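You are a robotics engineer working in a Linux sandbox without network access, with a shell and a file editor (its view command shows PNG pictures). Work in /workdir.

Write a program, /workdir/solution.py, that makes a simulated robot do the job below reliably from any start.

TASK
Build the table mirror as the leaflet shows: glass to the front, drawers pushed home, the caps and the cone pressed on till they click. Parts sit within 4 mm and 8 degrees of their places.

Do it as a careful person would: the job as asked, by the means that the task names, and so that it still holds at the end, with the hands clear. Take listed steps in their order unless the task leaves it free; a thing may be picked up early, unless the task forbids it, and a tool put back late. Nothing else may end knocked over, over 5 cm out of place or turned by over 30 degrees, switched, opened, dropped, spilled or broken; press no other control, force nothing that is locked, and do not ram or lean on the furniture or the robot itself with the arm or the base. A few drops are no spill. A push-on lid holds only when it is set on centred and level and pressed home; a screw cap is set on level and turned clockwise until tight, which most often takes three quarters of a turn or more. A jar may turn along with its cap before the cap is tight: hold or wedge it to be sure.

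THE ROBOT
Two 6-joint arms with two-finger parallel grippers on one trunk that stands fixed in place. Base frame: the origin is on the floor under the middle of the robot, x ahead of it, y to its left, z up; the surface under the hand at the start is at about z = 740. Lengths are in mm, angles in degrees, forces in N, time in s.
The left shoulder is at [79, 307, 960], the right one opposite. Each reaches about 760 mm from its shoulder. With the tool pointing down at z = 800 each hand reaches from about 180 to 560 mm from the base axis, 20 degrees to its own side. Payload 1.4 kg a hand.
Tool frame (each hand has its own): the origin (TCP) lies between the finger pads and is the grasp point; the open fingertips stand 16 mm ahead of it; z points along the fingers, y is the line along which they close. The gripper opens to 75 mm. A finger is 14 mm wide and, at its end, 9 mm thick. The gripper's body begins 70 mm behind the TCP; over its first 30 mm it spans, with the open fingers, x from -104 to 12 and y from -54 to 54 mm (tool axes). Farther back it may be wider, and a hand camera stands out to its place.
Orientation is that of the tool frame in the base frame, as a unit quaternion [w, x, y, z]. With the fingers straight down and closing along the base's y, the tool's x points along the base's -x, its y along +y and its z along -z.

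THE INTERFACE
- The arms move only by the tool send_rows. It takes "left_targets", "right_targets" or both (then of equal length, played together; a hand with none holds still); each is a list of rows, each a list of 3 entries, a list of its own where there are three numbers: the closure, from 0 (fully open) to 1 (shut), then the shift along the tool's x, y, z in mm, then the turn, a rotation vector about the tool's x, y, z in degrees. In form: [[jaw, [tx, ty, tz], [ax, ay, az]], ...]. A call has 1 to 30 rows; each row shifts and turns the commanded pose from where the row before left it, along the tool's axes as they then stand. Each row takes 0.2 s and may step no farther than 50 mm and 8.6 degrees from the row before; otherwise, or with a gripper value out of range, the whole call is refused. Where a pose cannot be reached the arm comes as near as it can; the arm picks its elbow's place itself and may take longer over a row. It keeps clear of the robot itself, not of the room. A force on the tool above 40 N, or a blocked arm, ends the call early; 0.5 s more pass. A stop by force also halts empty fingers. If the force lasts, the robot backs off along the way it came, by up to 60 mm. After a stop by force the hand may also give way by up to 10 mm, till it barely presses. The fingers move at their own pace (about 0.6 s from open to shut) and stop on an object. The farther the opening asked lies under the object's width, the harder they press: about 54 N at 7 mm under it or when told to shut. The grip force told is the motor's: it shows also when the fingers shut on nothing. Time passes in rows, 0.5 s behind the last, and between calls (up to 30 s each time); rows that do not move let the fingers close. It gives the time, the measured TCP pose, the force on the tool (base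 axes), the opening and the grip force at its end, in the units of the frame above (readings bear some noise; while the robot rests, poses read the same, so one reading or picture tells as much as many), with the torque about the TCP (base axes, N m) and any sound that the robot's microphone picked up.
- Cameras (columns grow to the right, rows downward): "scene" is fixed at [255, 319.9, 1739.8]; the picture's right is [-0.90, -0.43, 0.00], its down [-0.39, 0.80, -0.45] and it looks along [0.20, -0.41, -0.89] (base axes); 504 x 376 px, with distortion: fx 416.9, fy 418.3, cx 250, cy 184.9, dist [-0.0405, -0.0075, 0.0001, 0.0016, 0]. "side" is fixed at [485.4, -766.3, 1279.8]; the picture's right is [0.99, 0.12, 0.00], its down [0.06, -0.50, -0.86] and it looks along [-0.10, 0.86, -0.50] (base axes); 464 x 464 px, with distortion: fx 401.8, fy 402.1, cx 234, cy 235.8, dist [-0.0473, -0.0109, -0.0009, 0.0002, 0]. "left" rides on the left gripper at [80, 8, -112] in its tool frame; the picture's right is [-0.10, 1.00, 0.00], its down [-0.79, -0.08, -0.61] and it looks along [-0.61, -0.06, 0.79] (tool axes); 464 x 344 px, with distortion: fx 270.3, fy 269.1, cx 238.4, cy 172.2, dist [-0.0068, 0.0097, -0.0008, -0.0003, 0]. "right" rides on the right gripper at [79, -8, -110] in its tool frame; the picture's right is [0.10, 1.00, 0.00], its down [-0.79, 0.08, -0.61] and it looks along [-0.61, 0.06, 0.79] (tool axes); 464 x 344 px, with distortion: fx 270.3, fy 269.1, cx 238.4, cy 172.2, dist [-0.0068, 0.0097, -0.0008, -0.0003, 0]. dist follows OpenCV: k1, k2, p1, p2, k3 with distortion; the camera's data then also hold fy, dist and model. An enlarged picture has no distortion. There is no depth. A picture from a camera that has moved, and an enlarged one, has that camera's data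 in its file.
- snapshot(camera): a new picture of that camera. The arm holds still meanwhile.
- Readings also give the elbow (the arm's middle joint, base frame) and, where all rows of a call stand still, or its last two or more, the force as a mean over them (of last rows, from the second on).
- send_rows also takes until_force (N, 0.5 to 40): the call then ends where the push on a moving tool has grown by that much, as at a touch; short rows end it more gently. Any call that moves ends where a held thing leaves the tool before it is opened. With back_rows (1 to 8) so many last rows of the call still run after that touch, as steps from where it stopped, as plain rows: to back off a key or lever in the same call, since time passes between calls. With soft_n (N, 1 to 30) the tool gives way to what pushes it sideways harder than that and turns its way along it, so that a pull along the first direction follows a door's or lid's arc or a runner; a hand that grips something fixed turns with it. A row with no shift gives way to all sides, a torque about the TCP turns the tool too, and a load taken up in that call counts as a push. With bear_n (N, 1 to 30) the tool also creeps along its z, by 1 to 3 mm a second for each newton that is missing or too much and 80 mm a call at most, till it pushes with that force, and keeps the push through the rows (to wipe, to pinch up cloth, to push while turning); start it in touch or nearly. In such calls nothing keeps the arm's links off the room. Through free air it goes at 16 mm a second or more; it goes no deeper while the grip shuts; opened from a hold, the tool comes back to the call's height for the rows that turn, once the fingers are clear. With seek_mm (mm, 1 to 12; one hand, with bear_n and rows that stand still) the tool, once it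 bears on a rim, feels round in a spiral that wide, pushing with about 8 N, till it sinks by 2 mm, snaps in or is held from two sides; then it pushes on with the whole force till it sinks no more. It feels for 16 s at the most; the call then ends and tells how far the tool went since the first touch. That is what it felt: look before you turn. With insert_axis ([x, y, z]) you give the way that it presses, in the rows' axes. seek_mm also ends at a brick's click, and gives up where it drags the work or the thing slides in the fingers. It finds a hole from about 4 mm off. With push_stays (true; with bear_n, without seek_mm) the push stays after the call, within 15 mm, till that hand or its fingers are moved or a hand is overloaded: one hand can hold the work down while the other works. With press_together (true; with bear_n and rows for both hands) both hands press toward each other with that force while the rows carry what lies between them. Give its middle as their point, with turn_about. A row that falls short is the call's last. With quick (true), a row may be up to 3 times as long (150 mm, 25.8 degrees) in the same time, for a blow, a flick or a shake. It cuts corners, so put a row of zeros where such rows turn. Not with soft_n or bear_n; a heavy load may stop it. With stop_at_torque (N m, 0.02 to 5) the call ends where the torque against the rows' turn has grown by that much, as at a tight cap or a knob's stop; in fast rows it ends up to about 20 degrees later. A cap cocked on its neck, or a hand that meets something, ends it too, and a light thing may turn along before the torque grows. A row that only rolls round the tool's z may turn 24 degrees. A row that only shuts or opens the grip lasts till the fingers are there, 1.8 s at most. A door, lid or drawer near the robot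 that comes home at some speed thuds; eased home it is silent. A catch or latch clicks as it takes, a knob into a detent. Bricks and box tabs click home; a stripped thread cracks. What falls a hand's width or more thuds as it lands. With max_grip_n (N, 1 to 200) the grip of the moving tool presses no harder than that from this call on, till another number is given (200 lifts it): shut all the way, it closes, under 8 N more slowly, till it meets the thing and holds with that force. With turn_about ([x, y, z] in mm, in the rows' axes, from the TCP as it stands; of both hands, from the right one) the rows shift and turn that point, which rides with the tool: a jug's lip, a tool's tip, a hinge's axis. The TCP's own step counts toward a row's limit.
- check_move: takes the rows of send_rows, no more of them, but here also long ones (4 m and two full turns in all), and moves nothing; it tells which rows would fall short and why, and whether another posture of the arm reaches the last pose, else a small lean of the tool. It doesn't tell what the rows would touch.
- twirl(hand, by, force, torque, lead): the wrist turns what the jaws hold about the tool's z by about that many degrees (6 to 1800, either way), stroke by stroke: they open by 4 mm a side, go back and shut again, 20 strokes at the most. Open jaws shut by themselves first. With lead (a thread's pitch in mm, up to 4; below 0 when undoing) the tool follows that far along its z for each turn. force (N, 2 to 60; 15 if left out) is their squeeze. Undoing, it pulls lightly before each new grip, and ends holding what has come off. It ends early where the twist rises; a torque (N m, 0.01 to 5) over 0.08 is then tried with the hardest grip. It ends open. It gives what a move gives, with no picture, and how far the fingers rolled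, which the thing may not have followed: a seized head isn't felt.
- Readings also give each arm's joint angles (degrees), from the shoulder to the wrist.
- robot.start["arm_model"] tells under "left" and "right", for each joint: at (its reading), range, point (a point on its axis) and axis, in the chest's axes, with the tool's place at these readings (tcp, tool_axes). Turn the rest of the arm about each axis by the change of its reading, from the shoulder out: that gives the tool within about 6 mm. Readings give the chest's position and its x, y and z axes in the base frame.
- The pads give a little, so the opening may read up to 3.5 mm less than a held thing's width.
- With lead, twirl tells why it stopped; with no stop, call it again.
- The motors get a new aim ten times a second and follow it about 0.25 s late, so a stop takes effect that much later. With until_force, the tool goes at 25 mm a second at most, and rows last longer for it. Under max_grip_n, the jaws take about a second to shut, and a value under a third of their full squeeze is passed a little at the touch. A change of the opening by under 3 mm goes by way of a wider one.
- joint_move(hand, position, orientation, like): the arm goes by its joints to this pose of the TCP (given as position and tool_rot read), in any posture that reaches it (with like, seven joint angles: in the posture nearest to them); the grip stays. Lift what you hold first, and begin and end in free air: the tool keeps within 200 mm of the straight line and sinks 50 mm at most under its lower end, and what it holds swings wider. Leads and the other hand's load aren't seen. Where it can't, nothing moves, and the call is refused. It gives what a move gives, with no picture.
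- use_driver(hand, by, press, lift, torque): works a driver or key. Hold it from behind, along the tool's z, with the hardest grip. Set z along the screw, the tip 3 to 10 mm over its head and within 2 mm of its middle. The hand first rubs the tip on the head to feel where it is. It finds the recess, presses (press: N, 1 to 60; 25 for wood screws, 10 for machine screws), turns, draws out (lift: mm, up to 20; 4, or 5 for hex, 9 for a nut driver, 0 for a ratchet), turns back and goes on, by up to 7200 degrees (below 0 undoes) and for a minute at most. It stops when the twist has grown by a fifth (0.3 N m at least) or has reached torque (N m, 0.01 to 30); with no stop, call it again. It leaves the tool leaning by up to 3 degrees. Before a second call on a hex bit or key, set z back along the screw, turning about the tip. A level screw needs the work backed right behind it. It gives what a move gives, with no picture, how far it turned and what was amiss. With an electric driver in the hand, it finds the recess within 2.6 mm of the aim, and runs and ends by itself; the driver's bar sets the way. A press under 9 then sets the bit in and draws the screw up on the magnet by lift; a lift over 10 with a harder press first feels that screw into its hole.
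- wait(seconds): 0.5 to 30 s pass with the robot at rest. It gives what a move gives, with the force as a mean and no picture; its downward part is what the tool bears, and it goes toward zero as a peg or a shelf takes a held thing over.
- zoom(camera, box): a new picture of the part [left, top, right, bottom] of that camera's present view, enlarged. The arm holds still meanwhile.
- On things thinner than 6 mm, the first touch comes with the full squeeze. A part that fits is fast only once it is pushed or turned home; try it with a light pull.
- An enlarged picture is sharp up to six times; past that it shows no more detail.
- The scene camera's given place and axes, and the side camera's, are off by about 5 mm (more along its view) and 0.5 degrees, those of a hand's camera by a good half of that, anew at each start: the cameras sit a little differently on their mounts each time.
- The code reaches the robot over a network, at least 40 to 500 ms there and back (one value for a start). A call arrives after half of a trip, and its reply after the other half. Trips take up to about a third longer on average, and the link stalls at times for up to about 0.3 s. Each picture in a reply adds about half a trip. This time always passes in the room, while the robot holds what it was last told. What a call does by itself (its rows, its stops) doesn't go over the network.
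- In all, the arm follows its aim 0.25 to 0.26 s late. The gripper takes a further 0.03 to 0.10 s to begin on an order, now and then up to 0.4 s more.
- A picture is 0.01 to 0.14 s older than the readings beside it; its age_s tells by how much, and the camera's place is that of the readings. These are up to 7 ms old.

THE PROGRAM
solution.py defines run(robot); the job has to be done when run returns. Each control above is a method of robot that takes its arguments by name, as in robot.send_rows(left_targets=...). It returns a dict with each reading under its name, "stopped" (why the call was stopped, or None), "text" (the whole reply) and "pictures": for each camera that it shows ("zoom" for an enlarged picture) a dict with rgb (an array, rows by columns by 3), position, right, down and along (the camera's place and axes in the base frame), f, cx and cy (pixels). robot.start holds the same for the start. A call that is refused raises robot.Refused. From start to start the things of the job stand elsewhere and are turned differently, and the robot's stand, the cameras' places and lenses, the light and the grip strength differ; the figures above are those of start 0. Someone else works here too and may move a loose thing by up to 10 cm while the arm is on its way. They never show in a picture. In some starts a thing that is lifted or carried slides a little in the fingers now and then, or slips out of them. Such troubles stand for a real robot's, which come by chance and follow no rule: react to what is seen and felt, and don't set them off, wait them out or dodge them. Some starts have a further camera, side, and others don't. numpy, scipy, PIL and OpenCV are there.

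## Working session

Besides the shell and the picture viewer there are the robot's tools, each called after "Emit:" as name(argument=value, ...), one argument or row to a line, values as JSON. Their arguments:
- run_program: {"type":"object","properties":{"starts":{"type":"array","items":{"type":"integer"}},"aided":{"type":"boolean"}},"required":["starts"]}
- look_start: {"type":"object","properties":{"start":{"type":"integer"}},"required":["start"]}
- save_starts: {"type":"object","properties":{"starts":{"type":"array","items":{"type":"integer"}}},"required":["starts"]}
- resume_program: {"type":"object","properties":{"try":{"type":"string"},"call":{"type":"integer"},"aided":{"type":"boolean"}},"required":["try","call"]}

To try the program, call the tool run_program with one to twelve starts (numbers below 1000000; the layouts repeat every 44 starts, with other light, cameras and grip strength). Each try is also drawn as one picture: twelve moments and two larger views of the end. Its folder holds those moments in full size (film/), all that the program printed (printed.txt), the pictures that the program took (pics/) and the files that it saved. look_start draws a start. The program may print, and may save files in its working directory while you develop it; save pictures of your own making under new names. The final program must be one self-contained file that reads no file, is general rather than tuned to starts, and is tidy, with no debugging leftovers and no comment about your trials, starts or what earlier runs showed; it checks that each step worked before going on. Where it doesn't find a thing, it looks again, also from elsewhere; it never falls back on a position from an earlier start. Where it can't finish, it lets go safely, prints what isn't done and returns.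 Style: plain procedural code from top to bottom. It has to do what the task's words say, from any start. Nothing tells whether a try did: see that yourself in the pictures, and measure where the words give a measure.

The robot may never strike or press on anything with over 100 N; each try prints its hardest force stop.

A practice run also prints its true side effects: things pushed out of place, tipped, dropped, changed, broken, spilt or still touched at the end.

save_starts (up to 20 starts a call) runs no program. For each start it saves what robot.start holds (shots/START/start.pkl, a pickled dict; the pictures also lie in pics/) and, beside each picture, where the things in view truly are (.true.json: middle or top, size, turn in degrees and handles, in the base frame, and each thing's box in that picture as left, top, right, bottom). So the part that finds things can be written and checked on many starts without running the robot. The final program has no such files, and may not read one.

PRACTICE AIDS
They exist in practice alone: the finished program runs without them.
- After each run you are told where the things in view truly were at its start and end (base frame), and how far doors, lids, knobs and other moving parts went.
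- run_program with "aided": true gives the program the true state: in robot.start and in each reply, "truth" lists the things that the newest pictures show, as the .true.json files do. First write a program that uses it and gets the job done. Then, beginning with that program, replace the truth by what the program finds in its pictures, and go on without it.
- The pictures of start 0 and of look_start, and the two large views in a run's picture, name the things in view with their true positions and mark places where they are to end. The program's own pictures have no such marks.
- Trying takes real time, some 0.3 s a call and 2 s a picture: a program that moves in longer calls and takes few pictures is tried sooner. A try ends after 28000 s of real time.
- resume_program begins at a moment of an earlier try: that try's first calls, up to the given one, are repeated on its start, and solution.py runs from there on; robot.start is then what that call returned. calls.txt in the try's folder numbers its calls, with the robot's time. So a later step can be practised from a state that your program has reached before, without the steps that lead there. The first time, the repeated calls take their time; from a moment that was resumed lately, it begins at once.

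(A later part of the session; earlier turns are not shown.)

```bash
cd /workdir && ls && ls runs | tail -20 && wc -l src/*
```

```text
hook.py
pics
runs
shots
solution.py
src
start0
tools
v
036_start71
036_start90
036_start98
036_start99
037_start88
037_start89
037_start91
037_start92
037_start93
037_start94
037_start95
037_start96
038_start132
038_start133
038_start134
038_start135
038_start136
038_start137
038_start138
038_start139
      0 src/__pycache__
    356 src/cell.py
    220 src/debug.py
     63 src/dev0.py
     33 src/dev1.py
    240 src/find.py
     75 src/geo.py
     10 src/head.txt
    654 src/job.py
     56 src/kin.py
    270 src/move.py
    147 src/parts.py
    377 src/plan.py
    346 src/see.py
    140 src/shape.py
   2987 totalwc: src/__pycache__: Is a directory
```

```bash
cd /workdir && cat src/plan.py
```

```text
from move import *


# ---------------------------------------------------------------- choosing hand, grip and place

DRAWER_OUT = 42.0     # how far a drawer still stands out when the fingers let go of it
CLEAR = 7.0           # how far before its seat's mouth a part is lined up
DEPTH = {'drawer': DRAWER_LENGTH - DRAWER_OUT, 'cone': 7.2, 'dish': 4.0, 'post': 22.0, 'mirror': FORK_DEPTH, 'cap': CAP_DEPTH}


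def grip(at, heading, pitch, width, cost, seats=True, back=48):
    """A way to hold a part, with the pads' middle at a point of it; the hand stands back so far to look."""
    return {'G': tool_down(at, heading, pitch) @ pose((0, 0, -3)), 'pitch': pitch, 'width': width, 'cost': cost,
            'seats': seats, 'back': pose((0, 0, -back))}


def tips_of(pitch):
    """The fingers' lowest corner, from the pads' middle."""
    return apply(tool_down((0, 0, 0), 0, pitch), (7 * np.sign(pitch), 0, 13))


def grips_of(kind):
    if kind == 'chest':
        return [grip(at + (68,), heading, pitch, 22.4, abs(pitch - 10) / 30 + (heading % 180 == 0) * 0.6)
                for at in SOCKETS for heading in (0, 90, 180, 270) for pitch in (-12, 0, 12, 24, 36)]
    if kind == 'drawer':
        return ([grip((0, 4 + pitch / 4, 21), 90, pitch, 58, abs(pitch - 30) / 20 + max(21 - pitch, 0) / 3, back=72 - pitch / 3)
                 for pitch in range(-6, 45, 6)]
                + [grip((0, y, 17), heading, pitch, 58, abs(pitch - 15) / 30 + abs(y - 45) / 60, False)
                   for y in (18, 45, 72) for heading in (90, -90) for pitch in (-12, 0, 15, 30, 40)]
                + [grip(at, heading + turn, pitch, 3, 3, False) for turn in (0, 180) for pitch in (0, 15, 30, 40)
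                   for at, heading in (((0, 88.5, 24), 0), ((-27.5, 45, 24), 90), ((27.5, 45, 24), 90))])
    if kind == 'post':
        return [grip((0, 0, 66), heading, pitch, 13.8, abs(pitch - 24) / 20 + heading / 900)
                for heading in (0, 90) for pitch in (0, 12, 24, 36, 48)]
    if kind == 'mirror':
        return [grip(rot((0, side * angle, 0)) @ (0, 0, 46), 90 + 90 * side, pitch, 9.8, abs(angle) / 40 + (pitch < 0) * 0.5)
                for side in (-1, 1) for pitch, angle in ((-30, 0), (-30, -25), (-15, 0), (0, 0), (15, 0), (30, 0), (30, 25),
                                                         (45, 20), (45, 40), (56, 40))]
    tips, width = {'dish': (6.5, 44.2), 'cone': (3.5, 23.8), 'cap': (2.0, 26.6)}[kind]
    return [grip((0, 0, tips) - tips_of(pitch) * (pitch > 25, 0, 1), 0, pitch, width, abs(pitch - 12) / 25)
            for pitch in (-12, -5, 3, 12, 22, 30, 37, 44)]


GRIPS = {kind_of(name): grips_of(kind_of(name)) for name in PARTS}


# where a part that lies anyhow is taken, and the directions across it, each as long as it is wide
SPANS = {'dish': ((0, 0, 9), circle(44, 0)), 'cone': ((0, 0, 5), circle(23.7, 0)), 'cap': ((0, 0, 7), circle(26.5, 0)),
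         'post': ((0, 0, 58), [(13.8, 0, 0), (-13.8, 0, 0), (0, 13.8, 0), (0, -13.8, 0)]),
         'drawer': ((0, 42, 16), [(58, 0, 0), (-58, 0, 0), (0, 0, 31.2), (0, 0, -31.2)])}


def rough_grips(name):
    """The ways in reach to take a part however it lies: across it, with the fingertips just clear of what it lies on."""
    part, ways = PLACE[name], []
    at, spans = SPANS.get(kind_of(name), (None, []))
    for span in spans:
        y, width = part[:3, :3] @ unit(span), np.linalg.norm(span)
        for pitch in range(-40, 57, 8) if abs(y[2]) < 0.4 else ():
            T = tool_down(apply(part, at), np.degrees(np.arctan2(-y[0], y[1])), pitch, np.degrees(np.arcsin(y[2])))
            T = shifted(T @ pose((0, 0, -3)), 5 * UP)
            if any(np.isfinite(reach_cost(hand, [T, T])) for hand in SIDE):
                fingers = gripper_at(T, width + 20, 'hulls')[:2]
                room = min(over_ground(fingers), room_round(fingers, set(PLACE) - set(TOPS)))
                ways.append(dict(grip(at, 0, pitch, width, abs(pitch - 8) / 30 + 8 * abs(y[2]), kind_of(name) == 'post'),
                                 G=inv(part) @ shifted(T, np.clip(3.5 - room, 0, 8) * UP)))
    return ways


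def twins(name):
    """The turns of a part that leave it the same."""
    step = 15 if kind_of(name) in ROUND else 180 if kind_of(name) == 'post' else 360
    return np.array([pose(turn=(0, 0, yaw)) for yaw in range(0, 360, step)])


def pick_turns(name):
    """The turns in which a part may be taken, with their costs.

    The mirror may rock into the grip; a small part may be taken aslant, and then higher up for the lower finger's sake.
    """
    leans = np.array({'mirror': (0, 5, 9, 12, 15), 'cone': (0, -10, 10), 'cap': (0, -10, 10)}.get(kind_of(name), (0,)))
    rise = 0.4 * UP * (name != 'mirror')
    turns = np.array([twin @ pose(rise * abs(lean), (lean, 0, 0)) for lean in leans for twin in twins(name)])
    return turns, np.repeat((leans / 6) ** 2, len(twins(name)))


def lift_of(name, T):
    """The shift that frees a part at pose T."""
    if name == 'mirror':
        return T[..., :3, 2] * np.where(T[..., 2, 3:] > FELT_Z + 100, FORK_DEPTH + CLEAR, 22)
    return UP * (27 if kind_of(name) == 'post' else 20)


def opening(name, way):
    return min(75, way['width'] + (38 if name == 'mirror' else 20))


def along(T, shift):
    out = np.array(T)
    out[..., :3, 3] += shift
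    return out


def reach_cost(hand, poses):
    """Cost of coming near the joints' limits, the trunk or the table, and of a stretched arm, which is unsteady."""
    joints = [joints_for(hand, T) for T in poses]
    margin = np.min([margin_of(q) for q in joints], axis=0)
    stretch = np.maximum(44 - np.minimum(joints[0][..., 2], joints[1][..., 2]), 0)
    corners = np.array([ARM[hand]['mount'][:, 3], (11, -58, -62, 1), (11, 58, -62, 1), (12, 0, 0, 1)]).T
    by_trunk = tool_down((250, 60 * SIDE[hand], 790), 0, 10)
    misread = max(((by_trunk - forward(hand, joints_for(hand, by_trunk))) @ corners)[0].mean() - 3, 0)
    room = np.min([np.maximum(T[..., 0, :] @ corners - misread - (190, 176, 176, 176), T[..., 2, :] @ corners - 873).min(axis=-1)
                   for T in poses], axis=0)
    lowest = np.array([(-104, -54, -68, 1), (-104, 54, -68, 1), ARM[hand]['mount'] @ (0, -13, 0, 1), ARM[hand]['mount'] @ (0, -13, -26, 1)]).T
    aloft = (poses[0][..., 2, :] @ lowest).min(axis=-1) > FELT_Z + 8
    cost = (np.maximum(14 - margin, 0) ** 2 + np.maximum(14 - room, 0) ** 2 + 1.5 * stretch ** 2) / 40
    return np.where((margin > 0) & (room > 0) & aloft, cost, np.inf)


def stops_of(part, way, shift):
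    """Tool poses at a part's pose (or poses): holding it, with it shifted clear, and standing back from it."""
    T = part @ way['G']
    return T, along(T, shift), T @ way['back']


def room_cost(room):
    return np.inf if room < 2.5 else max(14 - room, 0) ** 2 / 25


def out_of_sight(hand, T, spot, but):
    """Whether another thing stands between the spot and the camera of the hand at T."""
    eye = apply(T, ARM[hand]['mount'][:3, 3])
    return any(hidden_by(shape, at, eye, spot[None], grow)[0] for shape, at, grow in screens(but, 4.0))


def pick_room(hand, name, way, part):
    stops = stops_of(part, way, lift_of(name, part))
    room = min(min(room_round(hand_at(hand, T, gap), [name]), arm_room(hand, T), trunk_room(hand, T),
                   over_ground(hand_at(hand, T, 0)[2:]) - 6)
               for T, gap in zip(stops + stops[:1], (opening(name, way), way['width'], opening(name, way), way['width'])))
    return min(room, 6) if out_of_sight(hand, stops[2], stops[0][:3, 3], [name]) else room


def place_room(hand, name, way, part, shift, onto):
    stops, shape, own = stops_of(part, way, shift), shape_of(name), body_of(name)
    hands = [hand_at(hand, T, min(75, way['width'] + 10)) for T in stops]
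    room = min(min(room_round(pieces[2:], own), arm_room(hand, T, own), trunk_room(hand, T), over_ground(pieces[2:]) - 6,
                   room_round(pieces[:2], own + onto), room_round(pieces[:2], own) + 7 * bool(onto))
               for T, pieces in zip(stops, hands))
    holders = onto + list(SEATED) if onto else ['stand'] * (name == 'mirror')
    room = min(room, room_round([(shape, part), (shape, along(part, shift))], own + holders))
    screened = out_of_sight(hand, stops[1], part[:3, 3] + shift, own + ['chest', 'post 1', 'post 2'] * bool(onto))
    return min(room, 4) if screened else room


def reach_table(name, parts, shift, ways):
    """Cost of reaching each pose of a part with each hand and grip."""
    return np.array([[reach_cost(hand, stops_of(parts, way, shift)) for way in ways] for hand in SIDE])


def plan_carry(name, goals, costs, shift, onto=(), then=None, rough=False):
    """The best hand, grip, turn to take the part in and goal to bring it to (along -shift), or None.

    then gives a further cost for a goal; it is asked only about the promising ones.
    After troubles, chance has a say, so that the same one is not met again.
    """
    in_hand, rough = HELD.get('name') == name, rough or lies_flat(name)
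    ways = [HELD['way']] if in_hand else rough_grips(name) if rough else GRIPS[kind_of(name)]
    ways = [way for way in ways if way['seats'] or not onto]
    if not ways or not len(goals):
        return None
    if in_hand:
        turns, taking = [np.eye(4)], np.array([[[0.0 if hand == HELD['hand'] else np.inf]] for hand in SIDE])
    else:
        turns, turn_costs = (np.eye(4)[None], 0) if rough else pick_turns(name)
        starts = PLACE[name] @ turns
        taking = reach_table(name, starts, lift_of(name, starts), ways) + turn_costs + [[way['cost']] for way in ways]
        taking += np.random.default_rng(JOB['troubles']).random(taking.shape) * min(JOB['troubles'], 3)
    leaving = reach_table(name, goals, shift, ways) + costs
    checked, asked = set(), []
    while len(checked) < 400:
        total = taking.min(axis=2) + leaving.min(axis=2)
        h, w = np.unravel_index(total.argmin(), total.shape)
        hand, i, j = list(SIDE)[h], taking[h, w].argmin(), leaving[h, w].argmin()
        if np.isinf(total[h, w]):
            break
        if not in_hand and ('take', h, w, i) not in checked:
            checked.add(('take', h, w, i))
            taking[h, w, i] += room_cost(pick_room(hand, name, ways[w], starts[i]))
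        elif ('leave', h, w, j) not in checked:
            checked.add(('leave', h, w, j))
            leaving[h, w, j] += room_cost(place_room(hand, name, ways[w], goals[j], shift, list(onto)))
        elif then and j not in asked:
            asked.append(j)
            further = max(then(goals[j]) - costs[j] - 1.5, 0)
            leaving[:, :, alike(goals, goals[j], 0.1, 35)] += min(further, 5)
            leaving[:, :, j] += max(further - 5, 0)
            if len(asked) == 15:
                leaving[:, :, np.setdiff1d(np.arange(len(goals)), asked)] = np.inf
        else:
            return {'hand': hand, 'way': ways[w], 'turn': turns[i], 'goal': goals[j], 'cost': total[h, w]}
    return None


def free_room(name, poses, but=(), outline_pts=None):
    """How far a part at each pose would lie from the other things; below 0 where it is off the board."""
    cell, corner, board = 3.0, np.array([-420.0, -330.0]), inv(PLACE['board'])
    free = np.ones((220, 280), np.uint8)
    for other in PLACE:
        if other not in ('board', name, *but):
            pts = (apply(board @ PLACE[other], shape_of(other)['corners'])[:, :2] - corner) / cell
            cv2.fillConvexPoly(free, cv2.convexHull(pts.round().astype(np.int32)), 0)
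    distance = np.minimum(cv2.distanceTransform(free, cv2.DIST_L2, 5), 300) * cell
    own = shape_of(name)['probes'] if outline_pts is None else outline_pts
    own = own[np.unique(np.round(apply(poses[0], own)[:, :2] / 12), axis=0, return_index=True)[1]]
    pts = ((board @ poses)[:, :2] @ np.c_[own, np.ones(len(own))].T).transpose(0, 2, 1)
    i, j = np.clip((pts - corner) / cell, 0, (279, 219)).round().astype(int).transpose(2, 0, 1)
    off_board = (np.abs(pts) > (294, 144)).any(axis=(1, 2))
    return np.where(off_board & (outline_pts is None), -1, distance[j, i].min(axis=1))


def board_poses(step, yaws):
    spots = box(np.arange(-270, 271, step), np.arange(-120, 121, step), (0,))
    return PLACE['board'] @ np.array([pose(p, (0, 0, yaw)) for p in spots for yaw in yaws])


LANE = box(np.linspace(-110, 110, 20), np.linspace(-175, 55, 20), (0,))     # what the work needs round the chest


def lane_of(chest):
    return apply(chest, LANE)


def entry_of(name, seat):
    """Where the hand lets go of a part that goes to this seat, and the shift that has it clear of the seat."""
    clear = DEPTH[kind_of(name)] + CLEAR
    return (seat @ pose((0, -DRAWER_OUT - BAY_SUNK, 3)), FRONT * clear) if name in DRAWERS else (seat, UP * clear)


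def work_costs(chests):
    """Cost of reaching all the open seats for each pose of the chest."""
    total = 0
    for name in [name for name in PARTS[1:] if name not in SEATED and name in PLACE]:
        ways = [way for way in GRIPS[kind_of(name)] if way['seats']]
        turns, turn_costs = pick_turns(name)
        starts = PLACE[name] @ turns
        taking = (reach_table(name, starts, lift_of(name, starts), ways) + turn_costs).min(axis=2)
        if kind_of(name) not in STAND_SEATS or lies_flat(name):
            taking = np.minimum(taking, 5)
        entry, shift = entry_of(name, seats_of(name)[-name.endswith('2')])
        goals = chests[:, None] @ entry @ twins(name)[::1 + (kind_of(name) in ROUND)]
        leaving = reach_table(name, goals, chests[:, None, :3, :3] @ shift, ways).min(axis=3)
        total = total + np.minimum((leaving + (taking + [way['cost'] for way in ways])[:, :, None]).min(axis=(0, 1)), 60)
    return total


def askew(poses):
    """Cost of facing away from the robot."""
    return 3 * (1 + poses[:, 1, 0]) + 25 * np.maximum(poses[:, 1, 0] + 0.45, 0)


def chest_costs(poses, least_room):
    """How ill each pose of the chest suits the work: all seats should be in easy reach, with room in front."""
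    room = free_room('chest', poses, ['dish', *SEATED])
    by_drawers = free_room('chest', poses, [name for name in PLACE if name not in DRAWERS or name in SEATED])
    lane = free_room('chest', poses, ['dish', *DRAWERS, *SEATED], LANE)
    in_front = sum(free_room('chest', poses, [n for n in PLACE if n != name or n in SEATED], LANE) < 3 for name in DRAWERS)
    costs = np.where(room < least_room, np.inf, np.maximum(22 - room, 0) ** 2 / 40 + np.maximum(45 - by_drawers, 0) ** 2 / 100
                     + (lane < 3) * 5 + 2 * in_front ** 2 + askew(poses)
                     + np.maximum(210 - poses[:, 0] @ (0, -185, 0, 1), 0) ** 2 / 40 * (not DONE >= set(DRAWERS)))
    chosen = np.argsort(costs)[:min(500, np.isfinite(costs).sum())]
    work = np.full(len(poses), np.inf)
    work[chosen] = work_costs(poses[chosen])
    return costs + work


def crowding(chest):
    """What the stand and the small parts add to the cost of bringing the drawers to a chest at this pose."""
    places, total = dict(PLACE), 0
    for name in ['dish', *DRAWERS, *SEATED]:
        PLACE.pop(name, None)
    PLACE['chest'], ways = chest, [way for way in GRIPS['drawer'] if way['seats']]
    for name in [name for name in DRAWERS if name not in SEATED]:
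        entry, shift = entry_of(name, seats_of(name)[0])
        goal, shift, best = chest @ entry, chest[:3, :3] @ shift, 60
        costs = reach_table(name, goal[None], shift, ways)[..., 0] + [way['cost'] for way in ways]
        for h, w in zip(*np.unravel_index(np.argsort(costs, axis=None), costs.shape)):
            if costs[h, w] < best - 0.5:
                best = min(best, costs[h, w] + room_cost(place_room(list(SIDE)[h], name, ways[w], goal, shift, ['chest'])))
        total += best - min(costs.min(), 60)
    PLACE.update(places)
    return total


def chest_places():
    """Poses for the chest on the board, with their costs; the places that have proved cramped cost more."""
    poses = board_poses(12, range(-60, 61, 10))
    costs = chest_costs(poses, 5) + sum(12 * alike(poses, cramped, 0.3, 40) for cramped in JOB['tight'])
    asked = np.zeros(len(poses), bool)
    for _ in range(25):
        if asked[costs.argmin()]:
            break
        near = alike(poses, poses[costs.argmin()], 0.1, 18) & ~asked
        costs[near] += crowding(poses[costs.argmin()])
        asked |= near
    return poses[asked], costs[asked]


def whereabouts(name):
    return held_pose() if HELD.get('name') == name else PLACE[name]


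def spare_poses(name, avoid=None):
    """Free poses for putting a part by, on the board or in the stand, with their costs."""
    kind = kind_of(name)
    if kind == 'mirror':
        poses = np.array([PLACE['stand'] @ STAND_SEATS[kind][0] @ turn for turn in (np.eye(4), ABOUT) if 'stand' in PLACE]).reshape(-1, 4, 4)
        room = np.array([room_round([(shape_of(name), T)], [name, 'stand']) for T in poses])
    else:
        poses = board_poses(30, (0,) if kind in ROUND else range(0, 360, 30))
        room = free_room(name, poses, SEATED if name == 'chest' else ())
    middles = (poses @ np.r_[shape_of(name)['middle'], 1])[:, :3]
    costs = np.maximum(30 - room, 0) ** 2 / 100 + np.linalg.norm(middles - middle_of(shape_of(name), whereabouts(name)), axis=1) / 150
    if avoid is not None and kind != 'mirror':
        distance = np.linalg.norm(middles[:, None, :2] - avoid[None, :, :2], axis=2).min(axis=1)
        costs += np.clip(shape_of(name)['radius'] + 22 - distance, 0, 40) / 2
    keep = room > 8
    return (poses[keep][:, None] @ twins(name)).reshape(-1, 4, 4), np.repeat(costs[keep], len(twins(name)))


RIGHTS_ITSELF = {'drawer': 42, 'dish': 45, 'cone': 24, 'cap': 30}     # the tilt from which a part falls back on its foot


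def plan_rescue(name):
    """A plan to put a part by as upright as can be; else across the arm's reach, where the wrist can right it next."""
    shape, now, safe = shape_of(name), whereabouts(name), RIGHTS_ITSELF.get(kind_of(name), 0)
    tilt, goals, costs = tilt_of(now), [], []
    options = {(min(angle, tilt), tuple(unit(np.cross(now[:3, 2], UP) + 0.05 * now[:3, 0]))) for angle in (0, safe / 2, safe, 100, 180)}
    if tilt > 160 and kind_of(name) in ROUND:
        options = [(left, s * np.cross(UP, toward_shoulder(hand, now))) for left in (90, 102) for s in (-1, 1) for hand in SIDE]
    for left, axis in options:
        T = pose(turn=(tilt - left) * np.array(axis)) @ now
        T = shifted(T, -np.r_[middle_of(shape, T)[:2], apply(T, shape['corners'])[:, 2].min()])
        poses = board_poses(40, range(0, 360, 15)) @ T
        room = free_room(name, poses)
        poses, room = poses[room > 15], room[room > 15]
        outward = poses[:, :2, 3] - np.c_[np.full(len(poses), BASE_X), np.sign(poses[:, 1, 3]) * BASE_Y]
        reach, lengthwise = np.linalg.norm(outward, axis=1), np.abs(np.sum(unit(outward) * poses[:, :2, 2], axis=1))
        goals.append(poses)
        costs.append(np.maximum(60 - room, 0) ** 2 / 400 + np.abs(reach - 380) / 60
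                     + (left / 15 if left <= safe else 10 + left / 30 + 6 * lengthwise))
    return plan_carry(name, np.vstack(goals), np.concatenate(costs), 20 * UP, rough=True)


def plan_detour(name, goals, costs, shift, onto=()):
    """A plan to put the part by where it can be taken again for one of the goals."""
    poses, spare_costs = spare_poses(name)
    if not len(poses) or lies_flat(name):
        return None
    ways = [way for way in GRIPS[kind_of(name)] if way['seats'] or not onto]
    onward = (reach_table(name, goals, shift, ways) + costs).min(axis=2) + [way['cost'] for way in ways]
    onward = (reach_table(name, poses, lift_of(name, poses), ways) + onward[:, :, None]).min(axis=(0, 1))
    if kind_of(name) in ROUND:
        onward = np.repeat(onward.reshape(-1, len(twins(name))).min(axis=1), len(twins(name)))

    def then(spot):
        places, held = dict(PLACE), dict(HELD)
        PLACE[name] = spot
        HELD.clear()
        plan = plan_carry(name, goals, costs, shift, onto)
        PLACE.pop(name)
        PLACE.update(places)
        HELD.update(held)
        return plan['cost'] + spare_costs[np.abs(poses - spot).sum(axis=(1, 2)).argmin()] if plan else np.inf

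    return plan_carry(name, poses, spare_costs + onward, 20 * UP, then=then)
```

```bash
cd /workdir && cat src/job.py | sed -n 1,340p
```

```text
from plan import *

MOST_TROUBLES = 10

# ---------------------------------------------------------------- getting to know the table

def loose():
    """The things that should lie on the table, the big ones first."""
    names = ['chest', *DRAWERS, 'stand', 'mirror', 'post 1', 'post 2', 'dish', 'cone', 'cap 1', 'cap 2']
    return [name for name in names if name not in SEATED and name != HELD.get('name')]


def survey():
    """Park the arms and find the things with the fixed cameras."""
    park_both()
    names = loose()
    for camera in [camera for camera in ('scene', 'side') if camera in JOB['robot'].start['pictures']]:
        view = overview(camera) if names else None
        if view is not None:
            take_stock(view, names)
            note_elbow_room()
        names = [name for name in names if name not in PLACE]
    if 'board' not in PLACE:
        raise Trouble('the felt board is not found')


def calibrate(hand):
    """Learn where the hand and its camera truly are from looks at the board."""
    s, cov, good = SIDE[hand], None, 0
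    park(OTHER[hand])
    for x, y, heading, gap in ((190, -20, 15, 75), (70, -40, 55, 52), (170, -60, -20, 75), (120, 0, 35, 75), (220, -70, 0, 75)):
        T = viewpoint(hand, apply(PLACE['board'], (-s * x, y, 20)), (310, 340, 280), [-s * heading], (6, 16, 26))
        if T is None:
            continue
        ARM[hand]['gap'] = gap
        travel(hand, T)
        if good < 2:
            cov = tune_mount(hand, cov)
        good += look(hand) == 'found'
        if good == 3:
            ARM[hand]['tuned'] = True
            return
    raise Trouble(f'the {hand} camera cannot make out the board')


def require(*names):
    """Search with the hands' cameras for those of the things that the fixed cameras do not show."""
    for hand, s in SIDE.items():
        for x, y, heading in ((0, -60, 30), (0, 110, 50), (200, 110, 0), (200, -70, 0), (330, 0, -45), (-130, 0, 70)):
            missing = [name for name in names if name not in PLACE and name != HELD.get('name')]
            if not missing:
                return
            T = viewpoint(hand, apply(PLACE['board'], (-s * x, y, 0)), (300, 360), -s * (heading + np.array([0, 25, -25])))
            if T is not None and HELD.get('hand', hand) == hand:
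                go_to_look(hand, T)
                if look(hand) == 'found':
                    take_stock(JOB['views'][0], missing)
                    note_elbow_room()
    missing = [name for name in names if name not in PLACE and name != HELD.get('name')]
    if missing:
        PHANTOMS.clear()
        raise Trouble('not found: ' + ', '.join(missing))


def views_round(spot, headings, count):
    """Hands and poses for looking at a spot from different sides; the hand that is out already comes first."""
    hands, views = sorted(SIDE, key=lambda hand: -np.abs(read_joints(hand) - PARKED).max()), []
    for heading in headings:
        poses = ((hand, viewpoint(hand, spot, (260, 310, 380), heading + np.array([0, 12, -12]), (12, 24, 0, 36))) for hand in hands)
        views += [view for view in poses if view[1] is not None][:1]
        if len(views) == count:
            break
    return views


def go_to_look(hand, T):
    park(OTHER[hand])
    ARM[hand]['gap'] = 75
    travel(hand, T)


def examine(name):
    """Look closely, from two sides, at how a part lies."""
    spot, views = middle_of(*thing(name)), []
    for hand, T in views_round(spot, (30, -30, 70, -70, 0, 110, -110), 4):
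        if len(views) < 2 and not out_of_sight(hand, T, spot, [name]):
            go_to_look(hand, T)
            if look(hand, near=spot + (shape_of(name)['radius'] + 12) * box((-0.8, 0.8), (-0.8, 0.8), (-0.5, 0.5))) == 'found':
                views.append(JOB['views'][-1])
    UNSURE.discard(name)
    if views:
        seek(views, name, [(spot, UP)], True)
    if name not in PLACE:
        PHANTOMS.append(spot)
        raise Trouble(f'the {name} is not where it seemed to be')


# ---------------------------------------------------------------- taking and putting down

# the corners with which a part enters its seat
LEADING = {'drawer': box((-29, 29), (DRAWER_LENGTH,), (0, 31)), 'post': square((0, 0), 7, (0, 22)),
           'mirror': box((-80, 80), (0,), (-TAB_HALF,))}


def take(name, plan, lift=None):
    hand, way = plan['hand'], plan['way']

    def stops():
        part = PLACE[name] @ plan['turn']
        return stops_of(part, way, lift_of(name, part) if lift is None else lift)

    park(OTHER[hand])
    ARM[hand]['gap'] = opening(name, way)
    for _ in range(4):
        travel(hand, stops()[2])
        verdict = look(hand, name, apply(stops()[0], box((-25, 25), (-35, 35), (-15, 15))), True)
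        if verdict != 'found' and JOB.get('missed') != name:
            JOB['missed'] = name
            UNSURE.update({name} - {'chest'})
            raise Trouble(f'the {name} is not seen where it was')
        if np.less(gap_between(tool_pose(hand), stops()[2]), (9, 5)).all():
            break
    JOB['missed'] = None
    if reach_cost(hand, stops()) > plan['cost'] + 5:
        raise Trouble(f'the {name} lies too far out for this grip')
    ARM[hand]['way out'] = stops()[2]
    met = slide(hand, stops()[2] @ pose((0, 0, 3)), stops()[0] @ pose((0, 0, -7)), step=8, until_force=18)
    if not met:
        look(hand, name)
    held, lifted, _ = stops()
    if met or not move_to(hand, held, 5):
        UNSURE.update({name} - {'chest'})
        raise Trouble(f'the hand met something on its way to the {name}')
    play(hand, [[1.0, [0, 0, 0], [0, 0, 0]]], max_grip_n=40)
    if not max(way['width'] - 5.5, 1.0) < read_gap(hand) < way['width'] + 2.5:
        PHANTOMS.extend([middle_of(*thing(name))] * (verdict != 'found'))
        forget(name)
        raise Trouble(f'the fingers did not close on the {name}')
    off = inv(tool_pose(hand)) @ held
    off = pose(off[:3, 3] * (1, 0, 1), rotvec(off) * (0, 1, 0))
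    HELD.update(hand=hand, name=name, T=off @ inv(way['G']), taken=off @ inv(way['G']), way=way)
    forget(name)
    ARM[hand]['way out'] = lifted
    slide(hand, lifted, step=7)


def see_place(onto, near=()):
    """Look at the held part and its place; the chest is watched by the free hand too, whose view is the wider."""
    hand, place = HELD['hand'], 'chest' if onto else 'stand' if HELD['name'] == 'mirror' else 'board'
    unwatched = bool(onto) and look(OTHER[hand], 'chest', anew=True) != 'found'
    if look(hand, place, near, unwatched) != 'found' and unwatched:
        raise Trouble(f"the place for the {HELD['name']} is not where it was")
    if onto and len(near) and not unwatched:
        look_across(OTHER[hand], near)


def approach(goal, shift, onto=()):
    """Bring the held part before its goal, along -shift; goal gives the part's pose from what is known at the time."""
    hand, name = HELD['hand'], HELD['name']

    def tool():
        return shifted(goal(), shift + 6 * unit(shift)) @ inv(HELD['T'])

    park(OTHER[hand])
    travel(hand, stand_off(hand, tool()))
    if onto:
        watch(tool())
    see_place(onto)
    if (np.isinf(reach_cost(hand, stops_of(goal(), HELD['way'], shift)))
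            or place_room(hand, name, HELD['way'], goal(), shift, list(onto)) < 0):
        raise Trouble(f'the {name} cannot be put there as it lies in the fingers')
    travel(hand, tool())


def line_up(goal, shift, spots, onto=(), rough=False):
    """Hold the part clear of its goal by the shift, and correct by sight till these spots of it are true."""
    hand, out = HELD['hand'], unit(shift)
    for tries in range(4):
        see_place(onto, np.vstack([apply(goal(), spots), apply(held_pose(), spots)]))
        T = shifted(goal(), shift) @ inv(HELD['T'])
        ARM[hand]['way out'] = shifted(T, 3 * out)
        off = np.linalg.norm(np.cross(apply(held_pose(), spots) - apply(goal(), spots), out), axis=1).max()
        if tries == 3 or (off < 1.3 and tries) or (off < 3 and rough):
            return
        slide(hand, shifted(T, 3 * out), shifted(T, -2 * out), step=3)


def insert(part, shift, beyond, limit, radius):
    """Ease the held part to this pose, and so far beyond, circling at the mouth so that it does not catch there.

    A part that bears on a rim from above skids away from the shoulder, so the circle draws toward that.
    Ends where the arm stays behind by more than the limit; gives the way that the part has still to go.
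    """
    hand, T, out = HELD['hand'], part @ inv(HELD['T']), unit(shift)
    depth = np.linalg.norm(shift) - CLEAR
    u, inward = unit(np.cross(out, (1, 2, 3))), out[2] * toward_shoulder(hand, T)
    stops = [shifted(T, out * (depth + 2 - 6.5 * s) + inward * max(0.4, 3 * s - 1.2)
                     + radius * min(1, 6 * s, 6 - 6 * s) * (u * np.cos(19 * s) + np.cross(out, u) * np.sin(19 * s)))
             for s in np.linspace(0, 1, 22)]
    for left in np.linspace(max(depth - 7, -beyond), -beyond, 1 + int(np.ceil(max(depth - 9, 0) / 16))):
        lag = -push(hand, *stops, shifted(T, left * out)) @ out
        stops = []
        if lag > limit:
            break
    return left + lag


def hook_in(part):
    """Set the held dish into its ring: one edge first, along to the wall, then level. Gives the way still to go."""
    hand, T = HELD['hand'], part @ inv(HELD['T'])

    def tipped(toward, angle, shift, height):
        edge = part[:3, 3] + 22 * toward
        return motion(np.r_[shift * toward + height * UP, angle * np.cross(UP, toward)], edge) @ T

    ahead = unit(np.cross(T[:3, 1], UP))
    toward = max(ahead, -ahead, key=lambda way: margin_of(joints_for(hand, tipped(way, 9, -4, 2))))
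    path = ((9, -4, 8), (9, -4, 1), (9, 3.5, 1), (3, 3, 0.5), (0, 1.5, -1.5))
    return -1.5 - push(hand, *(tipped(toward, *stop) for stop in path), step=5)[2]


def let_go():
    """Take the push off the part, open the fingers and stand back."""
    hand, way = HELD['hand'], HELD['way']
    if ARM[hand].get('aim') is not None:
        slide(hand, tool_pose(hand), step=2)
    HELD.clear()
    ARM[hand]['way out'] = tool_pose(hand) @ way['back']
    set_gap(hand, way['width'] + 10)
    slide(hand, ARM[hand]['way out'], step=9)


def stand_mirror(seat, lift):
    """Ease the held mirror back into this seat of the stand; gives its pose there."""
    for aside in np.outer((0, 0, 1.5, -1.5), FRONT):
        line_up(lambda: PLACE['stand'] @ shifted(seat, aside), lift, LEADING['mirror'])
        if insert(PLACE['stand'] @ shifted(seat, aside), lift, 1.5, 5, 1.5) < 7:
            return PLACE['stand'] @ seat
        slide(HELD['hand'], ARM[HELD['hand']]['way out'], step=4)
    raise Trouble('the mirror does not go back into the stand')


def put_down(goal):
    hand, name, lift = HELD['hand'], HELD['name'], lift_of(HELD['name'], goal)
    approach(lambda: goal, lift)
    if name == 'mirror':
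        goal = stand_mirror(inv(PLACE['stand']) @ goal, lift)
    else:
        low = shifted(goal, max(2 - over_ground(hand_at(hand, goal @ inv(HELD['T']), read_gap(hand))[:2]), 0) * UP)
        line_up(lambda: low, lift, shape_of(name)['corners'], rough=True)
        push(hand, shifted(low, 0.8 * lift) @ inv(HELD['T']), shifted(low, -1.5 * UP) @ inv(HELD['T']))
    let_go()
    PLACE[name] = goal
    settle_on(name, goal, leeway(name, 2, 2) + spread(0, 0, 1, 0.5, 0.5, 0))
    if tilt_of(goal) > 3:
        examine(name)
    elif look(hand, name, apply(goal, shape_of(name)['corners']), True) in ('gone', 'unclear'):
        raise Trouble(f'the {name} does not stand where it was put')


def put_by(name, avoid=None):
    """Put a part, which may be in the hand already, at a free place and facing the robot as far as may be."""
    if HELD and HELD['name'] != name:
        put_by(HELD['name'], avoid)
    goals, costs = spare_poses(name, avoid)
    plan = None if lies_flat(name) else plan_carry(name, goals, costs + askew(goals) * (kind_of(name) not in ROUND), 20 * UP)
    plan = plan or (plan_rescue(name) if name != 'chest' else None)
    if plan is None:
        JOB['cramped'] = True
        raise Trouble(f'the {name} cannot be put by')
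    if not HELD:
        take(name, plan)
    put_down(plan['goal'])


def fetch(name, goals, costs, shift, onto=()):
    """Take a part so that it can be brought to one of the goals, putting it by on the way if need be."""
    if HELD and HELD['name'] != name:
        put_by(HELD['name'], lane_of(PLACE['chest']) if onto else None)
    for detours in range(5):
        plan = plan_carry(name, goals, costs, shift, onto)
        awkward = plan is None or (plan['cost'] > np.min(costs) + 7 and not detours)
        detour = plan_detour(name, goals, costs, shift, onto) if awkward else None
        if detour and (plan is None or detour['cost'] + 2 < plan['cost']):
            plan = detour
        if plan is None and (lies_flat(name) or not detours and (HELD or kind_of(name) not in STAND_SEATS)):
            put_by(name)
            continue
        if plan is None:
            break
        if not HELD:
            take(name, plan)
        if plan is not detour:
            return plan['goal']
        put_down(plan['goal'])
    JOB['cramped'] = bool(onto)
    raise Trouble(f'the {name} cannot be brought to its place')


# ---------------------------------------------------------------- checking the parts on the chest

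SURE = 0.45     # the score from which one view of a part is enough
# how a part may lie off its seat (spreads along and about the chest's axes)
PLAY = {'drawer': (0.7, 4, 0.25, 0.3, 0.3, 0.7), 'cone': (2, 2, 2, 3, 3, 0.01), 'dish': (2, 2, 1.5, 4, 4, 0.01),
        'post': (1, 1, 3, 1.5, 1.5, 1), 'mirror': (4, 0.8, 1.5, 2, 1, 0.7), 'cap': (2, 2, 2.5, 3, 3, 0.01)}
# how far off its seat it may be seen
GOOD_ENOUGH = {'drawer': (4, 2, 4), 'cone': (4, 4, 5), 'dish': (3.5, 3.5, 3), 'post': (4, 4, 4), 'mirror': (2.5, 5, 5), 'cap': (4.5, 4.5, 6)}


def seat_near(name, at):
    """The seat for a part that is nearest to this pose on the chest."""
    seats = [seat @ turn for seat in seats_of(name) for turn in twins(name)]
    return min(seats, key=lambda seat: sum(gap_between(seat, at)))


def settled(name, at):
    """The seat of a part that was measured at this pose; the mirror and the drawers keep what they have of their play."""
    seat = seat_near(name, at)
    free = {'mirror': (1, 0, 0), 'drawer': (0, at[1, 3] < seat[1, 3], 0)}.get(kind_of(name), 0)
    return shifted(seat, (at - seat)[:3, 3] * free)


def sits_well(name, at):
    seat = seat_near(name, at)
    off = middle_of(shape_of(name), at) - middle_of(shape_of(name), seat)
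    if name in DRAWERS and off[1] > 0:     # it cannot have passed its stop
        off[1] /= 3
    turn = tilt_of(at) if kind_of(name) in ROUND else gap_between(seat, at)[1]
    return np.linalg.norm(off / GOOD_ENOUGH[kind_of(name)]) < 1 and turn < 6


def inspect(names, hand=None):
    """See that the parts sit as they should, from where the hand is or else from other sides.

    Those that do count as done; the others stay where they are seen, or are lost.
    """
    best, absent = dict.fromkeys(names, (0, None)), set()
    headings = yaw_of(PLACE['chest']) + np.array([90, 55, 125, 20, 160, -90, -55, -125, -10, -170])
    for hand, T in [(hand, None)] * bool(hand) + views_round(apply(PLACE['chest'], (0, 0, 80)), headings, 3):
        unsure = [name for name, (score, at) in best.items() if score < SURE or not sits_well(name, at)]
```

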